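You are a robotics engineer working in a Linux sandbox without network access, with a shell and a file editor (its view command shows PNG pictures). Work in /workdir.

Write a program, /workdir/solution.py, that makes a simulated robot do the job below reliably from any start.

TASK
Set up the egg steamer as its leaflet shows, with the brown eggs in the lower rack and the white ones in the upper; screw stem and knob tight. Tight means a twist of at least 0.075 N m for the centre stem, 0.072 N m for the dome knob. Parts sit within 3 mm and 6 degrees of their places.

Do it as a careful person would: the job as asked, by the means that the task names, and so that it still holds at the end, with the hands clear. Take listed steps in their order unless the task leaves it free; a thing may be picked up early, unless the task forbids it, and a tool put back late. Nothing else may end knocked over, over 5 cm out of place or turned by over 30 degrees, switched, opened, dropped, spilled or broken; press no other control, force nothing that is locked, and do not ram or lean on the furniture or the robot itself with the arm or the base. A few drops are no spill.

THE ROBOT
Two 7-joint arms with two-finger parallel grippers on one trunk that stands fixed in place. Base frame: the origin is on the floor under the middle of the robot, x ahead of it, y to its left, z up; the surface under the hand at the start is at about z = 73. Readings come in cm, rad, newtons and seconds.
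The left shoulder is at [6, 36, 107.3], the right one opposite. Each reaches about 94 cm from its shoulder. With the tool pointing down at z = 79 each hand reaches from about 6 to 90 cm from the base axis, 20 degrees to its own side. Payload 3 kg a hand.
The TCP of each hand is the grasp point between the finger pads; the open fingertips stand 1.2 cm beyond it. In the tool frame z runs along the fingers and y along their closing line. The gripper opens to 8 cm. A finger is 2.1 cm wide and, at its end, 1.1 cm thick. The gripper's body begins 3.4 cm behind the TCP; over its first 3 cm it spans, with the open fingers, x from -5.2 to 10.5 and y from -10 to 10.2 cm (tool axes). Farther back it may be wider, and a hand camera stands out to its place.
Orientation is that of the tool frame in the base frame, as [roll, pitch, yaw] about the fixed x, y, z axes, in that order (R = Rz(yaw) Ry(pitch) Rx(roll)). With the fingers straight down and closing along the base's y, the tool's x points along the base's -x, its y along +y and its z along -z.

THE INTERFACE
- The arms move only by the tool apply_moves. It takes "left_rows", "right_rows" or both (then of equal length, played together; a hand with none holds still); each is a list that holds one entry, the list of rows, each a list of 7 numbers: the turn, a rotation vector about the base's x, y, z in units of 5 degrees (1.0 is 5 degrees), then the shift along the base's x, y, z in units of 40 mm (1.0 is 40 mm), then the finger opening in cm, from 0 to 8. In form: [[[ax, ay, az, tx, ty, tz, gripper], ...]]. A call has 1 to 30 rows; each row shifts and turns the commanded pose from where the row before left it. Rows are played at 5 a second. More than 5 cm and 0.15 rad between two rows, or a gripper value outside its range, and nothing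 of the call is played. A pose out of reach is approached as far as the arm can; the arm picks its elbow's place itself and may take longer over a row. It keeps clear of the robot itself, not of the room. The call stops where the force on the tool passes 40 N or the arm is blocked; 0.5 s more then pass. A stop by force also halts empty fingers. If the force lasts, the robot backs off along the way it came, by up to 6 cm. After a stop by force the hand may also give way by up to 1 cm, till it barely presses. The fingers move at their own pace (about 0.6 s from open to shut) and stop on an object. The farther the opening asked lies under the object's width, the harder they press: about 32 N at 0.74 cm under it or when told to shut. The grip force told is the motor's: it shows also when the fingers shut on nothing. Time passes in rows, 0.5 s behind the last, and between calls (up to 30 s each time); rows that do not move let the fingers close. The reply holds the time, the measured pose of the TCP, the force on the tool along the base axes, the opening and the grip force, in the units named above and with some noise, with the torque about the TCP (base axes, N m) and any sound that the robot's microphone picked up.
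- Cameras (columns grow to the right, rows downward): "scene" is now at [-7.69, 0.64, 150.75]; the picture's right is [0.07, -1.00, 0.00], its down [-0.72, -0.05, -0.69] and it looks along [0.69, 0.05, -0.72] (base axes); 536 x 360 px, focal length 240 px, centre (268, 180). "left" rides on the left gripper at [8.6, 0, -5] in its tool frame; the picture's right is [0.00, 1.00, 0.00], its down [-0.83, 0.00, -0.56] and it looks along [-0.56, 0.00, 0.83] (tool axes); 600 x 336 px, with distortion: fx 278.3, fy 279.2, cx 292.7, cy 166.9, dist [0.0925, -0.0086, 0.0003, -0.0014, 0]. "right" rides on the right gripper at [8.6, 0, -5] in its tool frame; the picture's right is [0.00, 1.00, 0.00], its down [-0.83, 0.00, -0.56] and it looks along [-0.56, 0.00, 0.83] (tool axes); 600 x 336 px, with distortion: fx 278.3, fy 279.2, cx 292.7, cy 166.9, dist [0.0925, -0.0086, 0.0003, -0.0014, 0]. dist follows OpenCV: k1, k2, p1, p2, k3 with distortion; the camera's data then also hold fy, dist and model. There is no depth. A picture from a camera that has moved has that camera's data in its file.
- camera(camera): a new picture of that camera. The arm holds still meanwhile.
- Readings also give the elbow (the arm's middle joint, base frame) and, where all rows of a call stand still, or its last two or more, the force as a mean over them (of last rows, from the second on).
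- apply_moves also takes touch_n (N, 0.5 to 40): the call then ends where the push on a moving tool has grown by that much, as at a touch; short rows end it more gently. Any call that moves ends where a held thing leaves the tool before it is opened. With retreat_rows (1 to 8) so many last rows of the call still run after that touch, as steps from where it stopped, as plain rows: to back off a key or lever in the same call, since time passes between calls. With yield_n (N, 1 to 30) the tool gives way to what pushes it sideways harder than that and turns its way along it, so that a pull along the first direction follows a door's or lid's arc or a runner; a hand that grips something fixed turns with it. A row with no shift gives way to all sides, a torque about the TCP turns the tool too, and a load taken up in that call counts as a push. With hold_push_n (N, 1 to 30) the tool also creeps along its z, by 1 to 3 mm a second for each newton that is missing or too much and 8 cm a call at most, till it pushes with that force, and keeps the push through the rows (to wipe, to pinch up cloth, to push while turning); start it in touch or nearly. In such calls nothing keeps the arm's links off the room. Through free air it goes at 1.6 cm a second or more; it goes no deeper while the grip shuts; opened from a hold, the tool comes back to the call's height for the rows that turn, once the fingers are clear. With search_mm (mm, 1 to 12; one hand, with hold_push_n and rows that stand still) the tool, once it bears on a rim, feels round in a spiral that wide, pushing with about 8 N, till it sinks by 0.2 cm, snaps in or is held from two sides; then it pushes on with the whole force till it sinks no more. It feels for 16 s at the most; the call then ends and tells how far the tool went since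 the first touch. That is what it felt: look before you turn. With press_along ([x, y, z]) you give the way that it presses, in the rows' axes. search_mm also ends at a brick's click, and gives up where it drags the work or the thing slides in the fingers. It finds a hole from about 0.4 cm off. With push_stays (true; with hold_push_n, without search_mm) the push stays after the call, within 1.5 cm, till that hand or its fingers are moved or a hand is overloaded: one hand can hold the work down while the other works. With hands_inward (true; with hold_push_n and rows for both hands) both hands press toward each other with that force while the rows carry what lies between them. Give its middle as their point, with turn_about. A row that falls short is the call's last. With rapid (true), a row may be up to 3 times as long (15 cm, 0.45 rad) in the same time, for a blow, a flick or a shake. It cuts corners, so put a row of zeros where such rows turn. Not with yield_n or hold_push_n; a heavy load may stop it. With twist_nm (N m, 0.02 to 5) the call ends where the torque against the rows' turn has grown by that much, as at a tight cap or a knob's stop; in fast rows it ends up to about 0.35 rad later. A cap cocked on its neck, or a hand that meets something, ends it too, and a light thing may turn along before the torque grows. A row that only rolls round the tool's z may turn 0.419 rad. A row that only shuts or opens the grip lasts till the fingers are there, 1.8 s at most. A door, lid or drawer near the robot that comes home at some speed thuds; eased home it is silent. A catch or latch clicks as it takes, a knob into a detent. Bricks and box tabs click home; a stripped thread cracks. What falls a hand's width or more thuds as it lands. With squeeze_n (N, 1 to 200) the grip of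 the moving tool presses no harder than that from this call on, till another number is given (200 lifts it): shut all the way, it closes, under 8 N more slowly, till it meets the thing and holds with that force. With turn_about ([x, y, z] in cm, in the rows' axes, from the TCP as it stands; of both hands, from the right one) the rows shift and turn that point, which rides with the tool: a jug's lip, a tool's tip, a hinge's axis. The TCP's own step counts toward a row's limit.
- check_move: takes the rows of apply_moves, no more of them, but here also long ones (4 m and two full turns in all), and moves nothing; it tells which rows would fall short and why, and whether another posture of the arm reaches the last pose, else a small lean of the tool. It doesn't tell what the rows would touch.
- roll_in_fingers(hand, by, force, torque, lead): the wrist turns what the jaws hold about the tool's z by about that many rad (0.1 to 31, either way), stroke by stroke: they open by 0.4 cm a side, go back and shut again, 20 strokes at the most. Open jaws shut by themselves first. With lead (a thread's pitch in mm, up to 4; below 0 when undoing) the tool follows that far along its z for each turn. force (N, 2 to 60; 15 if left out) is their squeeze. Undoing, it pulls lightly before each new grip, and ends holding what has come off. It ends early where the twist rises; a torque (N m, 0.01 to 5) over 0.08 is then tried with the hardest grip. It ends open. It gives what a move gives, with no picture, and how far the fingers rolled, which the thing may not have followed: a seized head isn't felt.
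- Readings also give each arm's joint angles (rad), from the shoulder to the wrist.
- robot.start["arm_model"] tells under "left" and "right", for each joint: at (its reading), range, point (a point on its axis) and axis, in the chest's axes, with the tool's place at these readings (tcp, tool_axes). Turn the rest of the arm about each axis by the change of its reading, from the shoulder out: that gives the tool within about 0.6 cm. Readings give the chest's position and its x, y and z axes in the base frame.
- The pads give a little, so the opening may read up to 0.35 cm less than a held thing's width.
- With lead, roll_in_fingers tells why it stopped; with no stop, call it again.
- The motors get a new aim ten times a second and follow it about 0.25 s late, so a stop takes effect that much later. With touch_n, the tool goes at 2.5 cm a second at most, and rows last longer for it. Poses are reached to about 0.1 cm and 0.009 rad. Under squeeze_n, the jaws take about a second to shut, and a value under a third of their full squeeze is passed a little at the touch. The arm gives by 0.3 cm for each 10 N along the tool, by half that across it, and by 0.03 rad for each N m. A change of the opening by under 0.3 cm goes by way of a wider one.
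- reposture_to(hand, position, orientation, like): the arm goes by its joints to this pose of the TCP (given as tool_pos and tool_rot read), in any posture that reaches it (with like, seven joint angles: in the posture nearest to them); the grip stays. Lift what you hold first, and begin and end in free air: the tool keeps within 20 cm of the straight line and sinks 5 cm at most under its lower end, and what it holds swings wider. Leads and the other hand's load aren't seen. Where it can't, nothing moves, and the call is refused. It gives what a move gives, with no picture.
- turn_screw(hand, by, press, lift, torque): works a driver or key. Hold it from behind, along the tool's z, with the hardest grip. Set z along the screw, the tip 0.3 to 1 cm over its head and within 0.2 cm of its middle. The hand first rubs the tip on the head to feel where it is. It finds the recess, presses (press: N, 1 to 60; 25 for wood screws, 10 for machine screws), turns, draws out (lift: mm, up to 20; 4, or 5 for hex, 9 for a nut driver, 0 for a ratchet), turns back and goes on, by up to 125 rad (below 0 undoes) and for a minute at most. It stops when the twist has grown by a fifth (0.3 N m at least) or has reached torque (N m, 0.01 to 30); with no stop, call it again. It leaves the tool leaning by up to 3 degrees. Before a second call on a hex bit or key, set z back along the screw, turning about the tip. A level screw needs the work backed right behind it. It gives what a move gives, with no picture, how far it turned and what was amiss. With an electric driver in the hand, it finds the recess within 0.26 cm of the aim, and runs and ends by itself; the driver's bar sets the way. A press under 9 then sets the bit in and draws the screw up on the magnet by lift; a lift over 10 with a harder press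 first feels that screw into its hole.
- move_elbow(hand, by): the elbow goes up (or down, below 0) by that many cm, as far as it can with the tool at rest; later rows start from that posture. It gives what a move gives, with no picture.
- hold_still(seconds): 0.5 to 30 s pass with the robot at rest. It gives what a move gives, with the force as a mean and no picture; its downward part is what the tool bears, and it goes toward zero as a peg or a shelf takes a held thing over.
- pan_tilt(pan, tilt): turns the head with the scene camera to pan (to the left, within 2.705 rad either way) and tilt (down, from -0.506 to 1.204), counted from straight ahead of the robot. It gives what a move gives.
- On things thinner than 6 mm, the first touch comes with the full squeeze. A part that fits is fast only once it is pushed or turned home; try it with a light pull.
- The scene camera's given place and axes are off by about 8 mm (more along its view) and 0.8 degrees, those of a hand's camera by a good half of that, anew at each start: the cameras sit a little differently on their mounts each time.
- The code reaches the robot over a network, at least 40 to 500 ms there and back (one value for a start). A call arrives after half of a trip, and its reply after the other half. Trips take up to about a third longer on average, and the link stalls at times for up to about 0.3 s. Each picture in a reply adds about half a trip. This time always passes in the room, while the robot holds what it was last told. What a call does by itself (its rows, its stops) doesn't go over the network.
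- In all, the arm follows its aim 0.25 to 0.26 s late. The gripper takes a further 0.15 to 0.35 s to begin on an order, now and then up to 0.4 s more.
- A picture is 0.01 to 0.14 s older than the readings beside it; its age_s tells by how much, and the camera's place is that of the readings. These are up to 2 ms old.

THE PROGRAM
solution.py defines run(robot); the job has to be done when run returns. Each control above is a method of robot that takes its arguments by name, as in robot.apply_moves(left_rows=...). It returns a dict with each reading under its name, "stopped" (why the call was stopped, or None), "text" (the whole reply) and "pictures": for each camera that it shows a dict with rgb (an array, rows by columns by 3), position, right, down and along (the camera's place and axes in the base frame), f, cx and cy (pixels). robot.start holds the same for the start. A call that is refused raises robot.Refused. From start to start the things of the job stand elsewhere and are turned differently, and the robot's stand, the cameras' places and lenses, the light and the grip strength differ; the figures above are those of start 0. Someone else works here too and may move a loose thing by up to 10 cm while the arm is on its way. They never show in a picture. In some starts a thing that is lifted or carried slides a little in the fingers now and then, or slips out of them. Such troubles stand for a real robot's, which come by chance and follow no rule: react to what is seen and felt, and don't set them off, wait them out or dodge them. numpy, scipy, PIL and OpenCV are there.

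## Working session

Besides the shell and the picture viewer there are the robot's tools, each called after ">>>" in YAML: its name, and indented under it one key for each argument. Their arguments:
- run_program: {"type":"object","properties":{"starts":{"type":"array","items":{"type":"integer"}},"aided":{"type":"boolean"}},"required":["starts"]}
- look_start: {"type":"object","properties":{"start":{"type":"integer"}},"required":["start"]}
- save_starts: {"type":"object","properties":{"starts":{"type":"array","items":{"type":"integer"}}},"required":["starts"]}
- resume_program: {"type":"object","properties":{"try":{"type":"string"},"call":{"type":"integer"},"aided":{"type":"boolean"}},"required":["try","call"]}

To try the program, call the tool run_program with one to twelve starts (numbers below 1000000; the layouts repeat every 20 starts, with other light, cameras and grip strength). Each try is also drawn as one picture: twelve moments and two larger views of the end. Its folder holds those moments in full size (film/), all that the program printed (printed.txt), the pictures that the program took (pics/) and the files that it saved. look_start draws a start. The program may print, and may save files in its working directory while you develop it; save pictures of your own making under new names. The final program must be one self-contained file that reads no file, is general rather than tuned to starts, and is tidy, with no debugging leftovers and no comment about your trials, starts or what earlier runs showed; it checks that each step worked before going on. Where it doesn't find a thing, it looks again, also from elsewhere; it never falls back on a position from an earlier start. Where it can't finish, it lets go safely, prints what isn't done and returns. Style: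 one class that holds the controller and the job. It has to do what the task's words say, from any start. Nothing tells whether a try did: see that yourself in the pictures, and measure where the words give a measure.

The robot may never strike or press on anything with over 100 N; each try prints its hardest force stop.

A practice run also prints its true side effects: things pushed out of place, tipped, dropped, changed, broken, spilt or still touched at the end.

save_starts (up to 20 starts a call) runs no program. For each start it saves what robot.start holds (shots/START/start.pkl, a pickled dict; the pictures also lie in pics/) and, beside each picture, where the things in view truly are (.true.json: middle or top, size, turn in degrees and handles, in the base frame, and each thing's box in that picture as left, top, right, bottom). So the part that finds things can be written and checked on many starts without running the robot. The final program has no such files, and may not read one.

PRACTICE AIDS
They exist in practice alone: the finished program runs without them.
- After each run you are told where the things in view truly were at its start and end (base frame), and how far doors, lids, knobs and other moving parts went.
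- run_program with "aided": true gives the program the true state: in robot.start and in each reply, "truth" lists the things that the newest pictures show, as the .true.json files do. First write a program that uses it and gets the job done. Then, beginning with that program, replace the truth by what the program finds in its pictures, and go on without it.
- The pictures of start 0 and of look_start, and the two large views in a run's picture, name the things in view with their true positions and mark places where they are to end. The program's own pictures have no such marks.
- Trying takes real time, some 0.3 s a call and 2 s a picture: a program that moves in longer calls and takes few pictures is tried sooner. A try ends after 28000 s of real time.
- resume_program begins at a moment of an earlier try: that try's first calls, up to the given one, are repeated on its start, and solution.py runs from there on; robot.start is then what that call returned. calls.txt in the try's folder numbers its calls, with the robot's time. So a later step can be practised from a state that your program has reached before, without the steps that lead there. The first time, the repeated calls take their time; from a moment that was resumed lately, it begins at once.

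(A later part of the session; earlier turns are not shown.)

View /workdir/dev/scenes0.png

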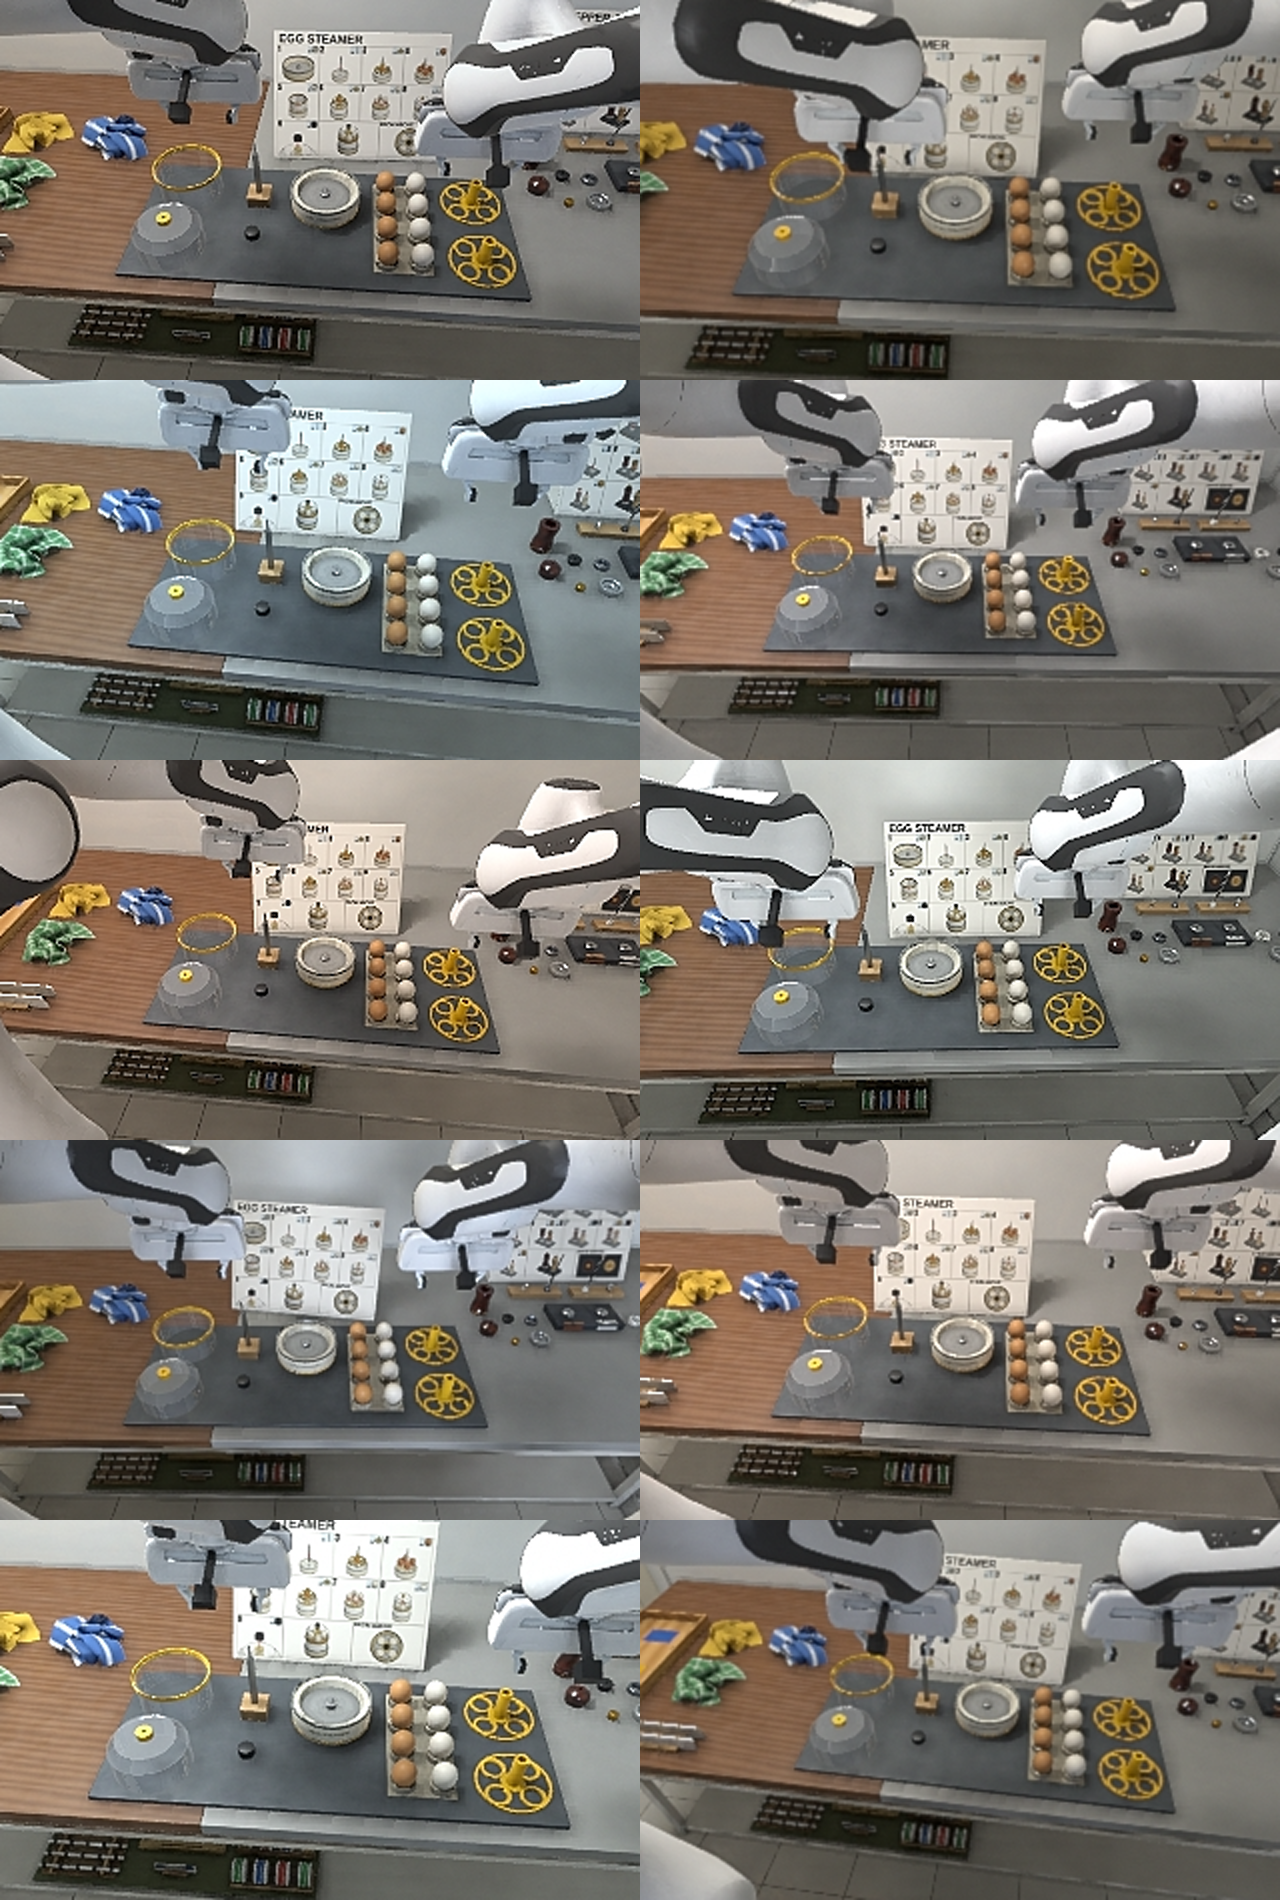

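View /workdir/dev/scenes1.png

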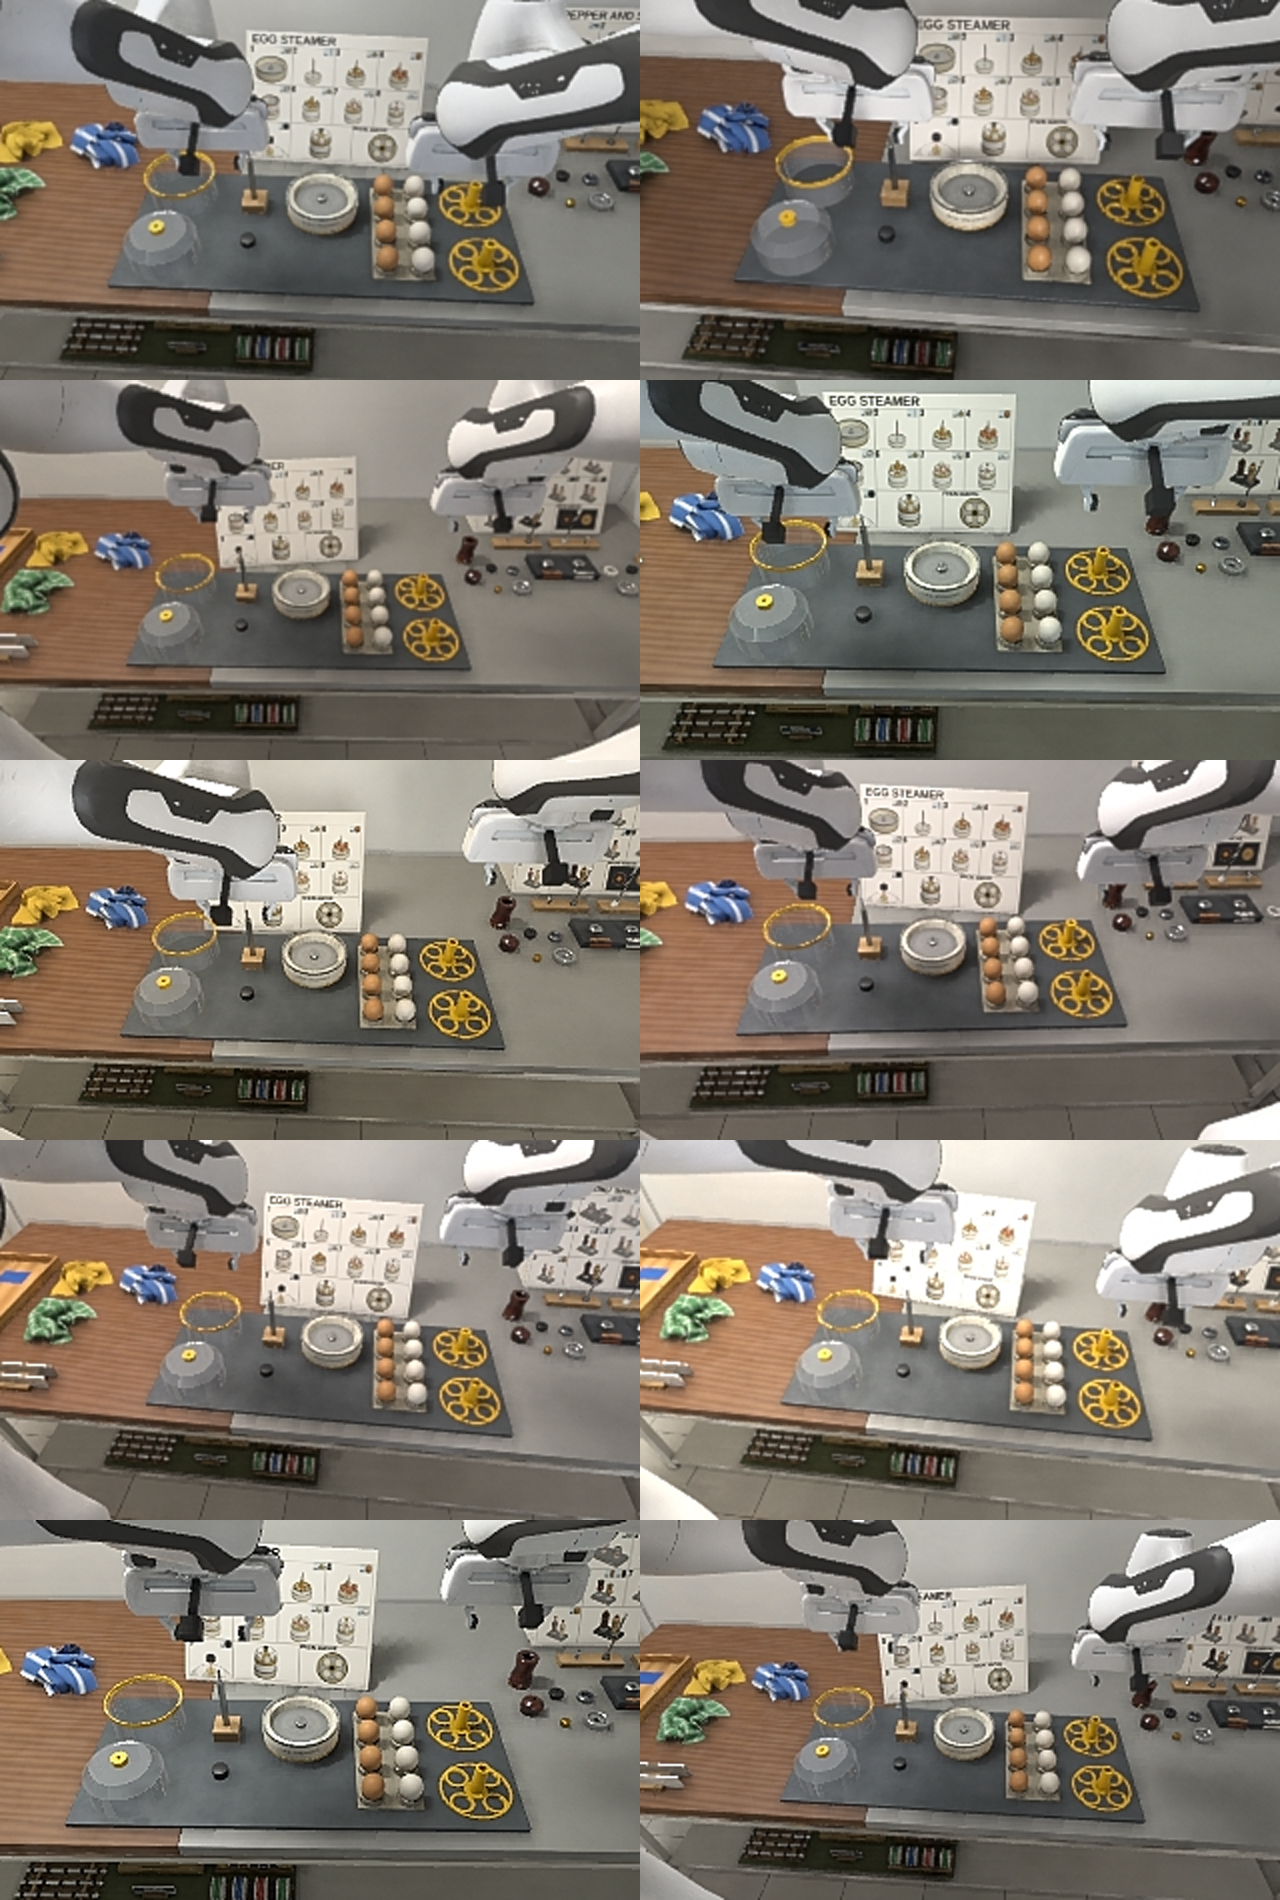

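```bash
cd /workdir; cat > dev/lib.py <<'E'
import numpy as np, cv2, pickle
from scipy.spatial.transform import Rotation as Rot
DOWN = np.array([[-1.,0,0],[0,1,0],[0,0,-1]])
def Rz(d): return Rot.from_euler('z',d,degrees=True).as_matrix()
def Ry(d): return Rot.from_euler('y',d,degrees=True).as_matrix()
def Rx(d): return Rot.from_euler('x',d,degrees=True).as_matrix()
class B:
    def __init__(s, robot):
        s.r=robot; s.last=robot.start
        s.p={h:np.array(robot.start[h+'_tool_pos'],float) for h in('left','right')}
        s.R={h:Rot.from_euler('xyz',robot.start[h+'_tool_rot']).as_matrix() for h in('left','right')}
        s.g={h:min(8.,max(0,robot.start[h+'_width'])) for h in ('left','right')}
        s.n=0
    def meas(s,h):
        return np.array(s.last[h+'_tool_pos'],float),Rot.from_euler('xyz',s.last[h+'_tool_rot']).as_matrix()
    def go(s,h,p=None,R=None,g=None,step=3.0,astep=0.12,still=0,show=True,**kw):
        p=s.p[h] if p is None else np.array(p,float); R=s.R[h] if R is None else R
        g=s.g[h] if g is None else g
        d=p-s.p[h]; rv=Rot.from_matrix(R@s.R[h].T).as_rotvec()
        n=int(max(1,np.ceil(np.linalg.norm(d)/step),np.ceil(np.linalg.norm(rv)/astep)))
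        rows=[list(np.degrees(rv)/5/n)+list(d/4/n)+[g] for _ in range(n)]+[[0]*6+[g]]*still
        s.g[h]=g
        for i in range(0,len(rows),30):
            s.last=s.r.apply_moves(**{h+'_rows':[[[float(x) for x in r] for r in rows[i:i+30]]]},**kw)
            if s.last['stopped']: break
        if s.last['stopped']: s.p[h],s.R[h]=s.meas(h)
        else: s.p[h],s.R[h]=p,R
        if show: s.show(h)
        return s.last
    def show(s,h,tag=''):
        l=s.last
        print(tag,h,'t',l['clock'],'p',l[h+'_tool_pos'],'cmd',np.round(s.p[h],2),'r',l[h+'_tool_rot'],'F',l[h+'_force'],'M',l[h+'_moment'],'w',l[h+'_width'],'gf',l[h+'_finger_force'],'j7',l[h+'_joint angles'][6],'stop',l['stopped'],'pics',list(l.get('pictures',{})))
    def pic(s,c,name=None):
        r=s.r.camera(camera=c)
        pic=r['pictures'][c]
        s.n+=1
        name=name or f'p{s.n}'
        pickle.dump(dict(pic=pic,reply={k:v for k,v in r.items() if k!='pictures'}),open(f'{name}.pkl','wb'))
        return pic
    def campose(s,target,dist,R):
        along=R@np.array([-0.5626,0,0.8268])
        cam=np.array(target,float)-dist*along
        return cam-R@np.array([8.6,0,-5])
E
cat > dev/mk.sh <<'E'
#!/bin/bash
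cat /workdir/dev/lib.py $1 > /workdir/solution.py
E
chmod +x dev/mk.sh
cat > dev/geo.py <<'E'
import numpy as np, cv2
def K(p): return np.array([[p['f'],0,p['cx']],[0,p.get('fy',p['f']),p['cy']],[0,0,1.]])
def D(p): return np.array(p.get('dist',np.zeros(5)),float)
def RC(p): return np.array([p['right'],p['down'],p['along']],float)
def ray(p,uv):
    n=cv2.undistortPoints(np.array(uv,float).reshape(-1,1,2),K(p),D(p)).reshape(-1,2)
    d=np.c_[n,np.ones(len(n))]@RC(p)
    return d/np.linalg.norm(d,axis=1,keepdims=True)
def proj(p,X):
    c=(np.array(X,float).reshape(-1,3)-p['position'])@RC(p).T
    return cv2.projectPoints(c,np.zeros(3),np.zeros(3),K(p),D(p))[0].reshape(-1,2)
def onz(p,uv,z):
    d=ray(p,uv); t=(z-p['position'][2])/d[:,2]
    return np.array(p['position'])+d*t[:,None]
def tri(obs):
    A=np.zeros((3,3));b=np.zeros(3)
    for p,uv in obs:
        d=ray(p,uv)[0];M=np.eye(3)-np.outer(d,d);A+=M;b+=M@np.array(p['position'])
    return np.linalg.solve(A,b)
E
cd dev; python3 -c "
from geo import *
import pickle
s=pickle.load(open('../shots/0/start.pkl','rb'))['pictures']
print(onz(s['scene'],[[110+272/2,70+160/2],[110+450/2,70+160/2]],73.8))
print(onz(s['left'],[[258,222]],74),onz(s['right'],[[272,272]],74))
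print(tri([(s['scene'],[110+274/2,70+31/2]),(s['left'],[258,400])]))
"
```

```text
[[ 85.43582749  18.60841634  73.8       ]
 [ 88.73041746 -25.97359963  73.8       ]]
[[86.16782723 17.96015803 74.        ]] [[ 89.2244564  -23.76724702  74.        ]]
[111.2305156   19.35676774  93.1047311 ]
```

>>> look_start:
  start: 15

```text
clock: 0.0
left_tool_pos: [60.38, 22.38, 100.1]
left_tool_rot: [3.141, 0.0, 3.141]
left_force: [0.5, 0.3, -0.3]
left_moment: [0.02, 0.03, 0.0]
left_width: 7.99
left_finger_force: 0.1
left_joint angles: [0.168, 0.115, 0.079, 2.114, -0.012, 0.913, 0.253]
left_elbow: [17.65, 33.55, 137.75]
right_tool_pos: [55.59, -32.28, 101.7]
right_tool_rot: [3.142, 0.0, 3.141]
right_force: [-0.5, -0.4, 0.0]
right_moment: [-0.01, 0.03, 0.02]
right_width: 8.01
right_finger_force: 0.0
right_joint angles: [0.019, -0.084, 0.054, 2.316, 0.005, 0.909, 0.072]
right_elbow: [11.6, -35.67, 139.68]
chest position: [-0.01, -0.01, 107.3]
chest axes: [[1.0, 0.0, 0.0], [0.0, 1.0, 0.0], [0.0, 0.0, 1.0]]
head pan, tilt: [-0.026, 0.84]
pictures: runs/002_start15/pics/000_scene.png, runs/002_start15/pics/000_right.png, runs/002_start15/pics/000_left.png
```

```bash
cd /workdir; cat > dev/e1.py <<'E'
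def run(robot):
    b=B(robot)
    print(robot.start['text'])
    # leaflet
    b.go('left',[55,35,108])
    for i,(y,z,x) in enumerate([(-3,88,95),(8,94,97),(-14,94,97),(8,82,91),(-14,82,91)]):
        R=Ry(-30)@DOWN
        p=b.campose([x,y,z],34 if i==0 else 24,R)
        print(p)
        b.go('right',p,R,still=2)
        b.pic('right',f'leaf{i}')
    b.go('right',[60,-25,105],DOWN)
E
dev/mk.sh dev/e1.py; python3 -c "
exec(open('dev/lib.py').read())
class R: start=pickle.load(open('shots/0/start.pkl','rb'))
b=B(R)
for i,(y,z,x) in enumerate([(-3,88,95),(8,94,97),(-14,94,97),(8,82,91),(-14,82,91)]):
    Rr=Ry(-30)@DOWN
    print(b.campose([x,y,z],34 if i==0 else 24,Rr), Rr@np.array([-0.5626,0,0.8268]), Rr[:,2], Rr@np.array([8.6,0,-5]))
"; cd dev; python3 -c "
import cv2
a=cv2.imread('../shots/0/pics/000_left.png');b=cv2.imread('../shots/0/pics/000_right.png')
import numpy as np
cv2.imwrite('v.png',cv2.resize(np.vstack([a[::-1,::-1],b[::-1,::-1]]),None,fx=2,fy=2,interpolation=cv2.INTER_CUBIC))"
```

```text
[ 74.32653814  -3.         102.75068631] [ 0.90062589  0.         -0.4347298 ] [ 0.5        0.        -0.8660254] [-9.94781847  0.          0.03012702]
[ 85.33279706   8.         104.40338827] [ 0.90062589  0.         -0.4347298 ] [ 0.5        0.        -0.8660254] [-9.94781847  0.          0.03012702]
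[ 85.33279706 -14.         104.40338827] [ 0.90062589  0.         -0.4347298 ] [ 0.5        0.        -0.8660254] [-9.94781847  0.          0.03012702]
[79.33279706  8.         92.40338827] [ 0.90062589  0.         -0.4347298 ] [ 0.5        0.        -0.8660254] [-9.94781847  0.          0.03012702]
[ 79.33279706 -14.          92.40338827] [ 0.90062589  0.         -0.4347298 ] [ 0.5        0.        -0.8660254] [-9.94781847  0.          0.03012702]
```

View /workdir/dev/v.png

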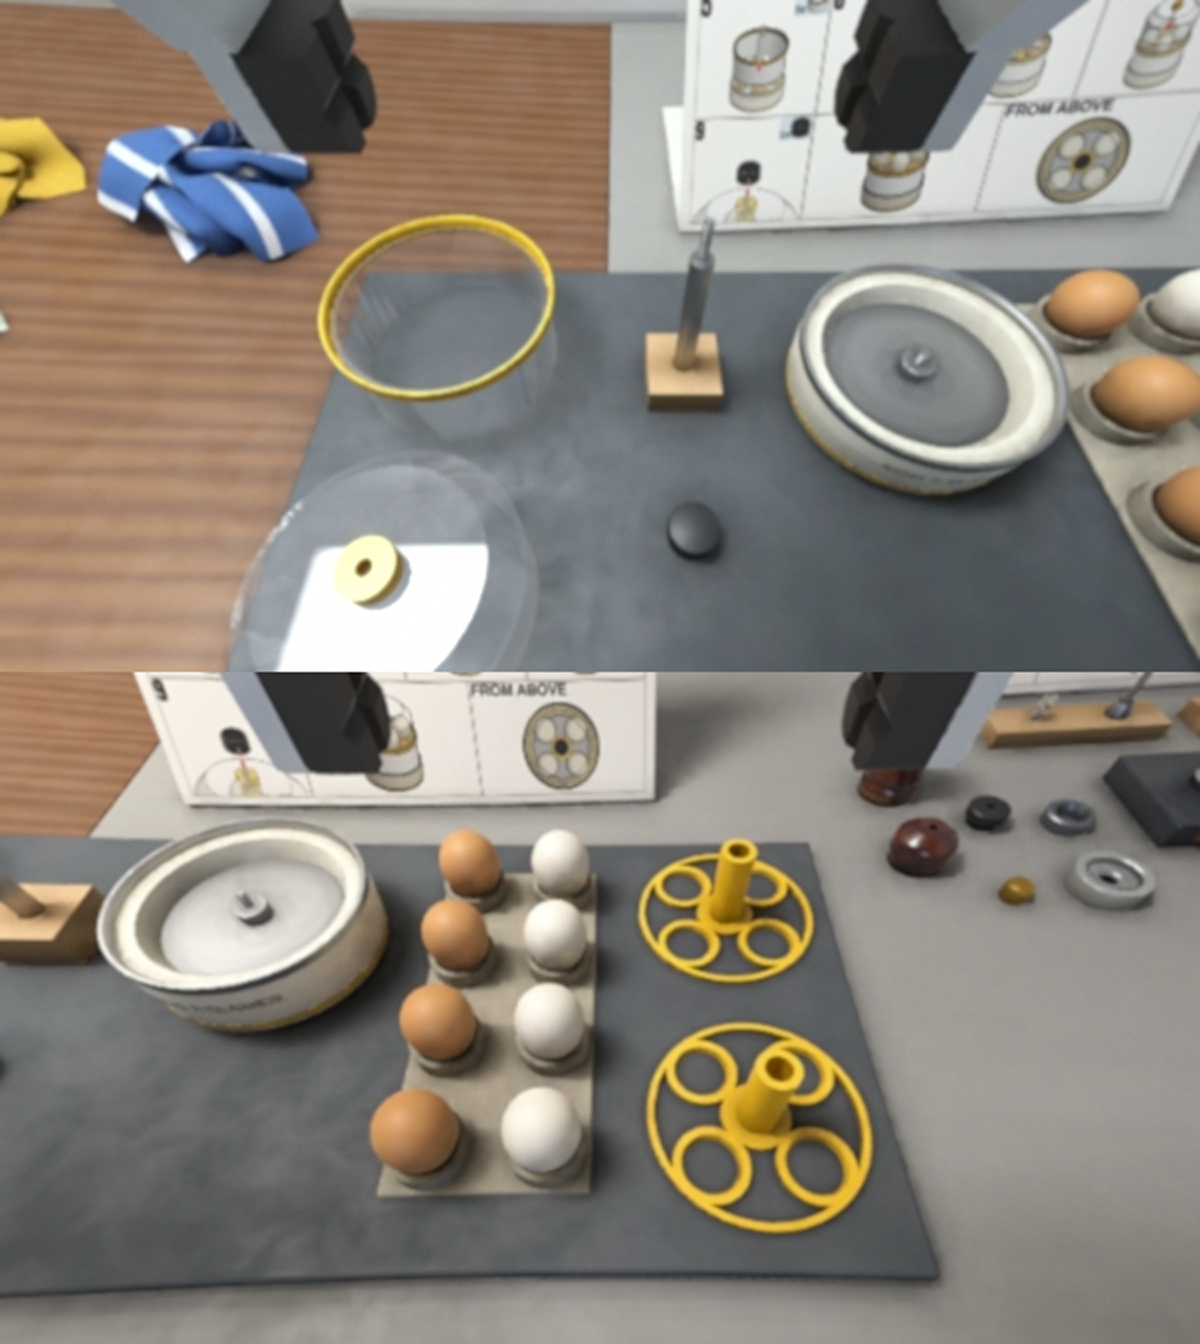

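```bash
cd /workdir; cat > dev/e1.py <<'E'
def run(robot):
    b=B(robot)
    b.go('left',[50,42,108])
    R=Ry(-35)@DOWN
    b.go('right',[55,-15,108],R)
    for i,(y,z,x) in enumerate([(-3,88,92),(8,97,95),(-13,97,95),(-13,88,92),(8,88,92),(8,80,90),(-13,80,90)]):
        p=b.campose([x,y,z],32 if i==0 else 19,R)
        if z<85: 
            R=Ry(-20)@DOWN
            p=b.campose([x,y,z],23,R)
        print(p)
        b.go('right',p,R,still=2)
        b.pic('right',f'leaf{i}')
    b.go('right',[60,-25,105],DOWN)
E
dev/mk.sh dev/e1.py; python3 -c "
exec(open('dev/lib.py').read())
class R: start=pickle.load(open('shots/0/start.pkl','rb'))
b=B(R)
R=Ry(-35)@DOWN
for i,(y,z,x) in enumerate([(-3,88,92),(8,97,95),(-13,97,95),(-13,88,92),(8,88,92),(8,80,90),(-13,80,90)]):
        p=b.campose([x,y,z],32 if i==0 else 19,R)
        if z<85: 
            R=Ry(-20)@DOWN
            p=b.campose([x,y,z],23,R)
        print(p)
"
```

```text
[ 71.98977576  -3.         100.18358296]
[ 87.14591895   8.         104.57403247]
[ 87.14591895 -13.         104.57403247]
[ 84.14591895 -13.          95.57403247]
[84.14591895  8.         95.57403247]
[81.12803083  8.         91.68680863]
[ 81.12803083 -13.          91.68680863]
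```

>>> run_program:
  starts: [0]
  aided: true

```text
start 0: the program ran to its end; ended at 27 s after 17 calls; force stops 0; side effects: none; picture: runs/003_start0/film.png
truly, at the start (base frame, cm): steamer base middle [69.0, 4.5, 77.0], turned -90.0 degrees; egg rack middle [72.4, -28.3, 77.4], turned -90.0 degrees; brown egg middle [53.5, -8.9, 77.4], turned -90.0 degrees; brown egg middle [60.5, -8.9, 77.4], turned -90.0 degrees; brown egg middle [67.5, -8.9, 77.4], turned -90.0 degrees; brown egg middle [74.5, -8.9, 77.4], turned -90.0 degrees; egg rack middle [55.6, -28.3, 77.4], turned -90.0 degrees; white egg middle [53.5, -15.7, 77.4], turned -90.0 degrees; white egg middle [60.5, -15.7, 77.4], turned -90.0 degrees; white egg middle [67.5, -15.7, 77.4], turned -90.0 degrees; white egg middle [74.5, -15.7, 77.4], turned -90.0 degrees; riser ring middle [72.6, 36.0, 77.7], turned -90.0 degrees; steamer dome middle [55.4, 36.0, 78.3], turned -90.0 degrees; centre stem middle [70.0, 19.5, 82.5], turned -90.0 degrees; dome knob middle [59.0, 19.5, 75.2], turned -90.0 degrees; pulp egg holder middle [64.0, -12.3, 75.1], turned -90.0 degrees
truly, at the end (base frame, cm): steamer base middle [69.0, 4.5, 77.0], turned -90.0 degrees; egg rack middle [72.4, -28.3, 77.4], turned -90.0 degrees; brown egg middle [53.5, -8.9, 77.4], turned -90.0 degrees; brown egg middle [60.5, -8.9, 77.4], turned -90.0 degrees; brown egg middle [67.5, -8.9, 77.4], turned -90.0 degrees; brown egg middle [74.5, -8.9, 77.4], turned -90.0 degrees; egg rack middle [55.6, -28.3, 77.4], turned -90.0 degrees; white egg middle [53.5, -15.7, 77.4], turned -90.0 degrees; white egg middle [60.5, -15.7, 77.4], turned -90.0 degrees; white egg middle [67.5, -15.7, 77.4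], turned -90.0 degrees; white egg middle [74.5, -15.7, 77.4], turned -90.0 degrees; riser ring middle [72.6, 36.0, 77.7], turned -90.0 degrees; steamer dome middle [55.4, 36.0, 78.3], turned -90.0 degrees; centre stem middle [70.0, 19.5, 82.5], turned -90.0 degrees; dome knob middle [59.0, 19.5, 75.2], turned -90.0 degrees; pulp egg holder middle [64.0, -12.3, 75.1], turned -90.0 degrees
 left t 2.1 p [50.04, 41.98, 107.95] cmd [ 50.  42. 108.] r [-3.14, 0.001, -3.141] F [0.8, -0.2, 0.1] M [-0.02, -0.01, -0.03] w 8.01 gf 0.0 j7 -0.117 stop None pics []
 right t 4.1 p [55.07, -15.07, 107.97] cmd [ 55. -15. 108.] r [3.138, 0.611, 3.138] F [1.1, 0.5, 1.1] M [0.02, -0.01, 0.03] w 7.98 gf 0.0 j7 0.834 stop None pics []
[ 71.98977576  -3.         100.18358296]
 right t 6.8 p [71.85, -3.05, 100.08] cmd [ 71.99  -3.   100.18] r [3.138, 0.611, 3.138] F [0.3, -0.8, -0.2] M [0.01, 0.01, -0.01] w 7.98 gf 0.0 j7 1.159 stop None pics []
[ 87.14591895   8.         104.57403247]
 right t 9.8 p [84.54, 6.26, 103.88] cmd [ 87.15   8.   104.57] r [3.14, 0.611, 3.14] F [-0.2, 0.3, 0.3] M [0.0, 0.0, 0.02] w 7.98 gf 0.0 j7 0.719 stop None pics []
[ 87.14591895 -13.         104.57403247]
 right t 13.0 p [84.65, -14.8, 103.98] cmd [ 87.15 -13.   104.57] r [3.14, 0.611, 3.14] F [0.2, -0.3, 0.4] M [0.02, 0.02, 0.01] w 7.98 gf 0.1 j7 0.709 stop None pics []
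[ 84.14591895 -13.          95.57403247]
 right t 15.3 p [81.53, -14.87, 94.96] cmd [ 84.15 -13.    95.57] r [3.14, 0.611, 3.14] F [-1.2, -0.7, -0.6] M [-0.01, 0.01, -0.01] w 7.98 gf 0.1 j7 0.894 stop None pics []
[84.14591895  8.         95.57403247]
 right t 18.3 p [81.74, 6.16, 94.84] cmd [84.15  8.   95.57] r [-3.141, 0.611, 3.14] F [0.1, -1.1, 0.6] M [-0.01, 0.01, -0.01] w 7.98 gf 0.0 j7 0.969 stop None pics []
[81.12803083  8.         91.68680863]
 right t 20.4 p [78.57, 6.12, 91.07] cmd [81.13  8.   91.69] r [3.138, 0.345, 3.141] F [0.5, 0.3, 0.3] M [-0.03, 0.03, 0.0] w 7.98 gf 0.0 j7 0.813 stop None pics []
[ 81.12803083 -13.          91.68680863]
 right t 23.4 p [78.45, -14.81, 91.06] cmd [ 81.13 -13.    91.69] r [3.138, 0.345, 3.141] F [0.9, 0.3, 0.7] M [0.01, 0.01, 0.0] w 7.98 gf 0.1 j7 0.674 stop None pics []
 right t 26.7 p [57.45, -26.8, 104.06] cmd [ 60. -25. 105.] r [-3.142, 0.005, -3.138] F [0.7, -1.9, -0.6] M [0.03, -0.03, -0.01] w 7.98 gf 0.0 j7 0.145 stop None pics []
```

```bash
cd /workdir; ls runs/003_start0 runs/003_start0/pics; cat runs/003_start0/calls.txt | cut -c1-200; cat > dev/mont.py <<'E'
import sys,cv2,numpy as np,pickle
# usage: mont.py out scale cols files...
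out,sc,cols=sys.argv[1],float(sys.argv[2]),int(sys.argv[3])
ims=[]
for f in sys.argv[4:]:
    crop=None
    if ':' in f: f,c=f.split(':'); crop=[int(x) for x in c.split(',')]
    im=pickle.load(open(f,'rb'))['pic']['rgb'][:,:,::-1] if f.endswith('pkl') else cv2.imread(f)
    if im.shape[:2]==(336,600): im=im[::-1,::-1]
    if crop: im=im[crop[1]:crop[3],crop[0]:crop[2]]
    im=cv2.resize(im,None,fx=sc,fy=sc,interpolation=cv2.INTER_CUBIC)
    cv2.putText(im,f.split('/')[-1],(4,14),0,0.5,(0,0,255),1)
    ims.append(im)
H=max(i.shape[0] for i in ims);W=max(i.shape[1] for i in ims)
ims=[np.pad(i,((0,H-i.shape[0]),(0,W-i.shape[1]),(0,0))) for i in ims]
while len(ims)%cols: ims.append(ims[0]*0)
cv2.imwrite(out,np.vstack([np.hstack(ims[i:i+cols]) for i in range(0,len(ims),cols)]))
E
R=runs/003_start0; python3 dev/mont.py dev/v.png 1.6 2 $R/leaf{1,2,4,3,5,6}.pkl; python3 dev/mont.py dev/v2.png 2.5 1 $R/leaf0.pkl
```

```text
runs/003_start0:
calls.txt
film
film.png
leaf0.pkl
leaf1.pkl
leaf2.pkl
leaf3.pkl
leaf4.pkl
leaf5.pkl
leaf6.pkl
pics
printed.txt
solution.py

runs/003_start0/pics:
000_left.json
000_left.png
000_right.json
000_right.png
000_scene.json
000_scene.png
005_right.json
005_right.png
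007_right.json
007_right.png
010_right.json
010_right.png
012_right.json
012_right.png
015_right.json
015_right.png
017_right.json
017_right.png
020_right.json
020_right.png
1 2.1 s apply_moves
2 4.1 s apply_moves
3 6.8 s apply_moves
4 7.1 s camera
5 9.8 s apply_moves
6 10.1 s camera
7 13.0 s apply_moves
8 13.2 s camera
9 15.3 s apply_moves
10 15.6 s camera
11 18.3 s apply_moves
12 18.5 s camera
13 20.4 s apply_moves
14 20.8 s camera
15 23.4 s apply_moves
16 23.7 s camera
17 26.7 s apply_moves
```

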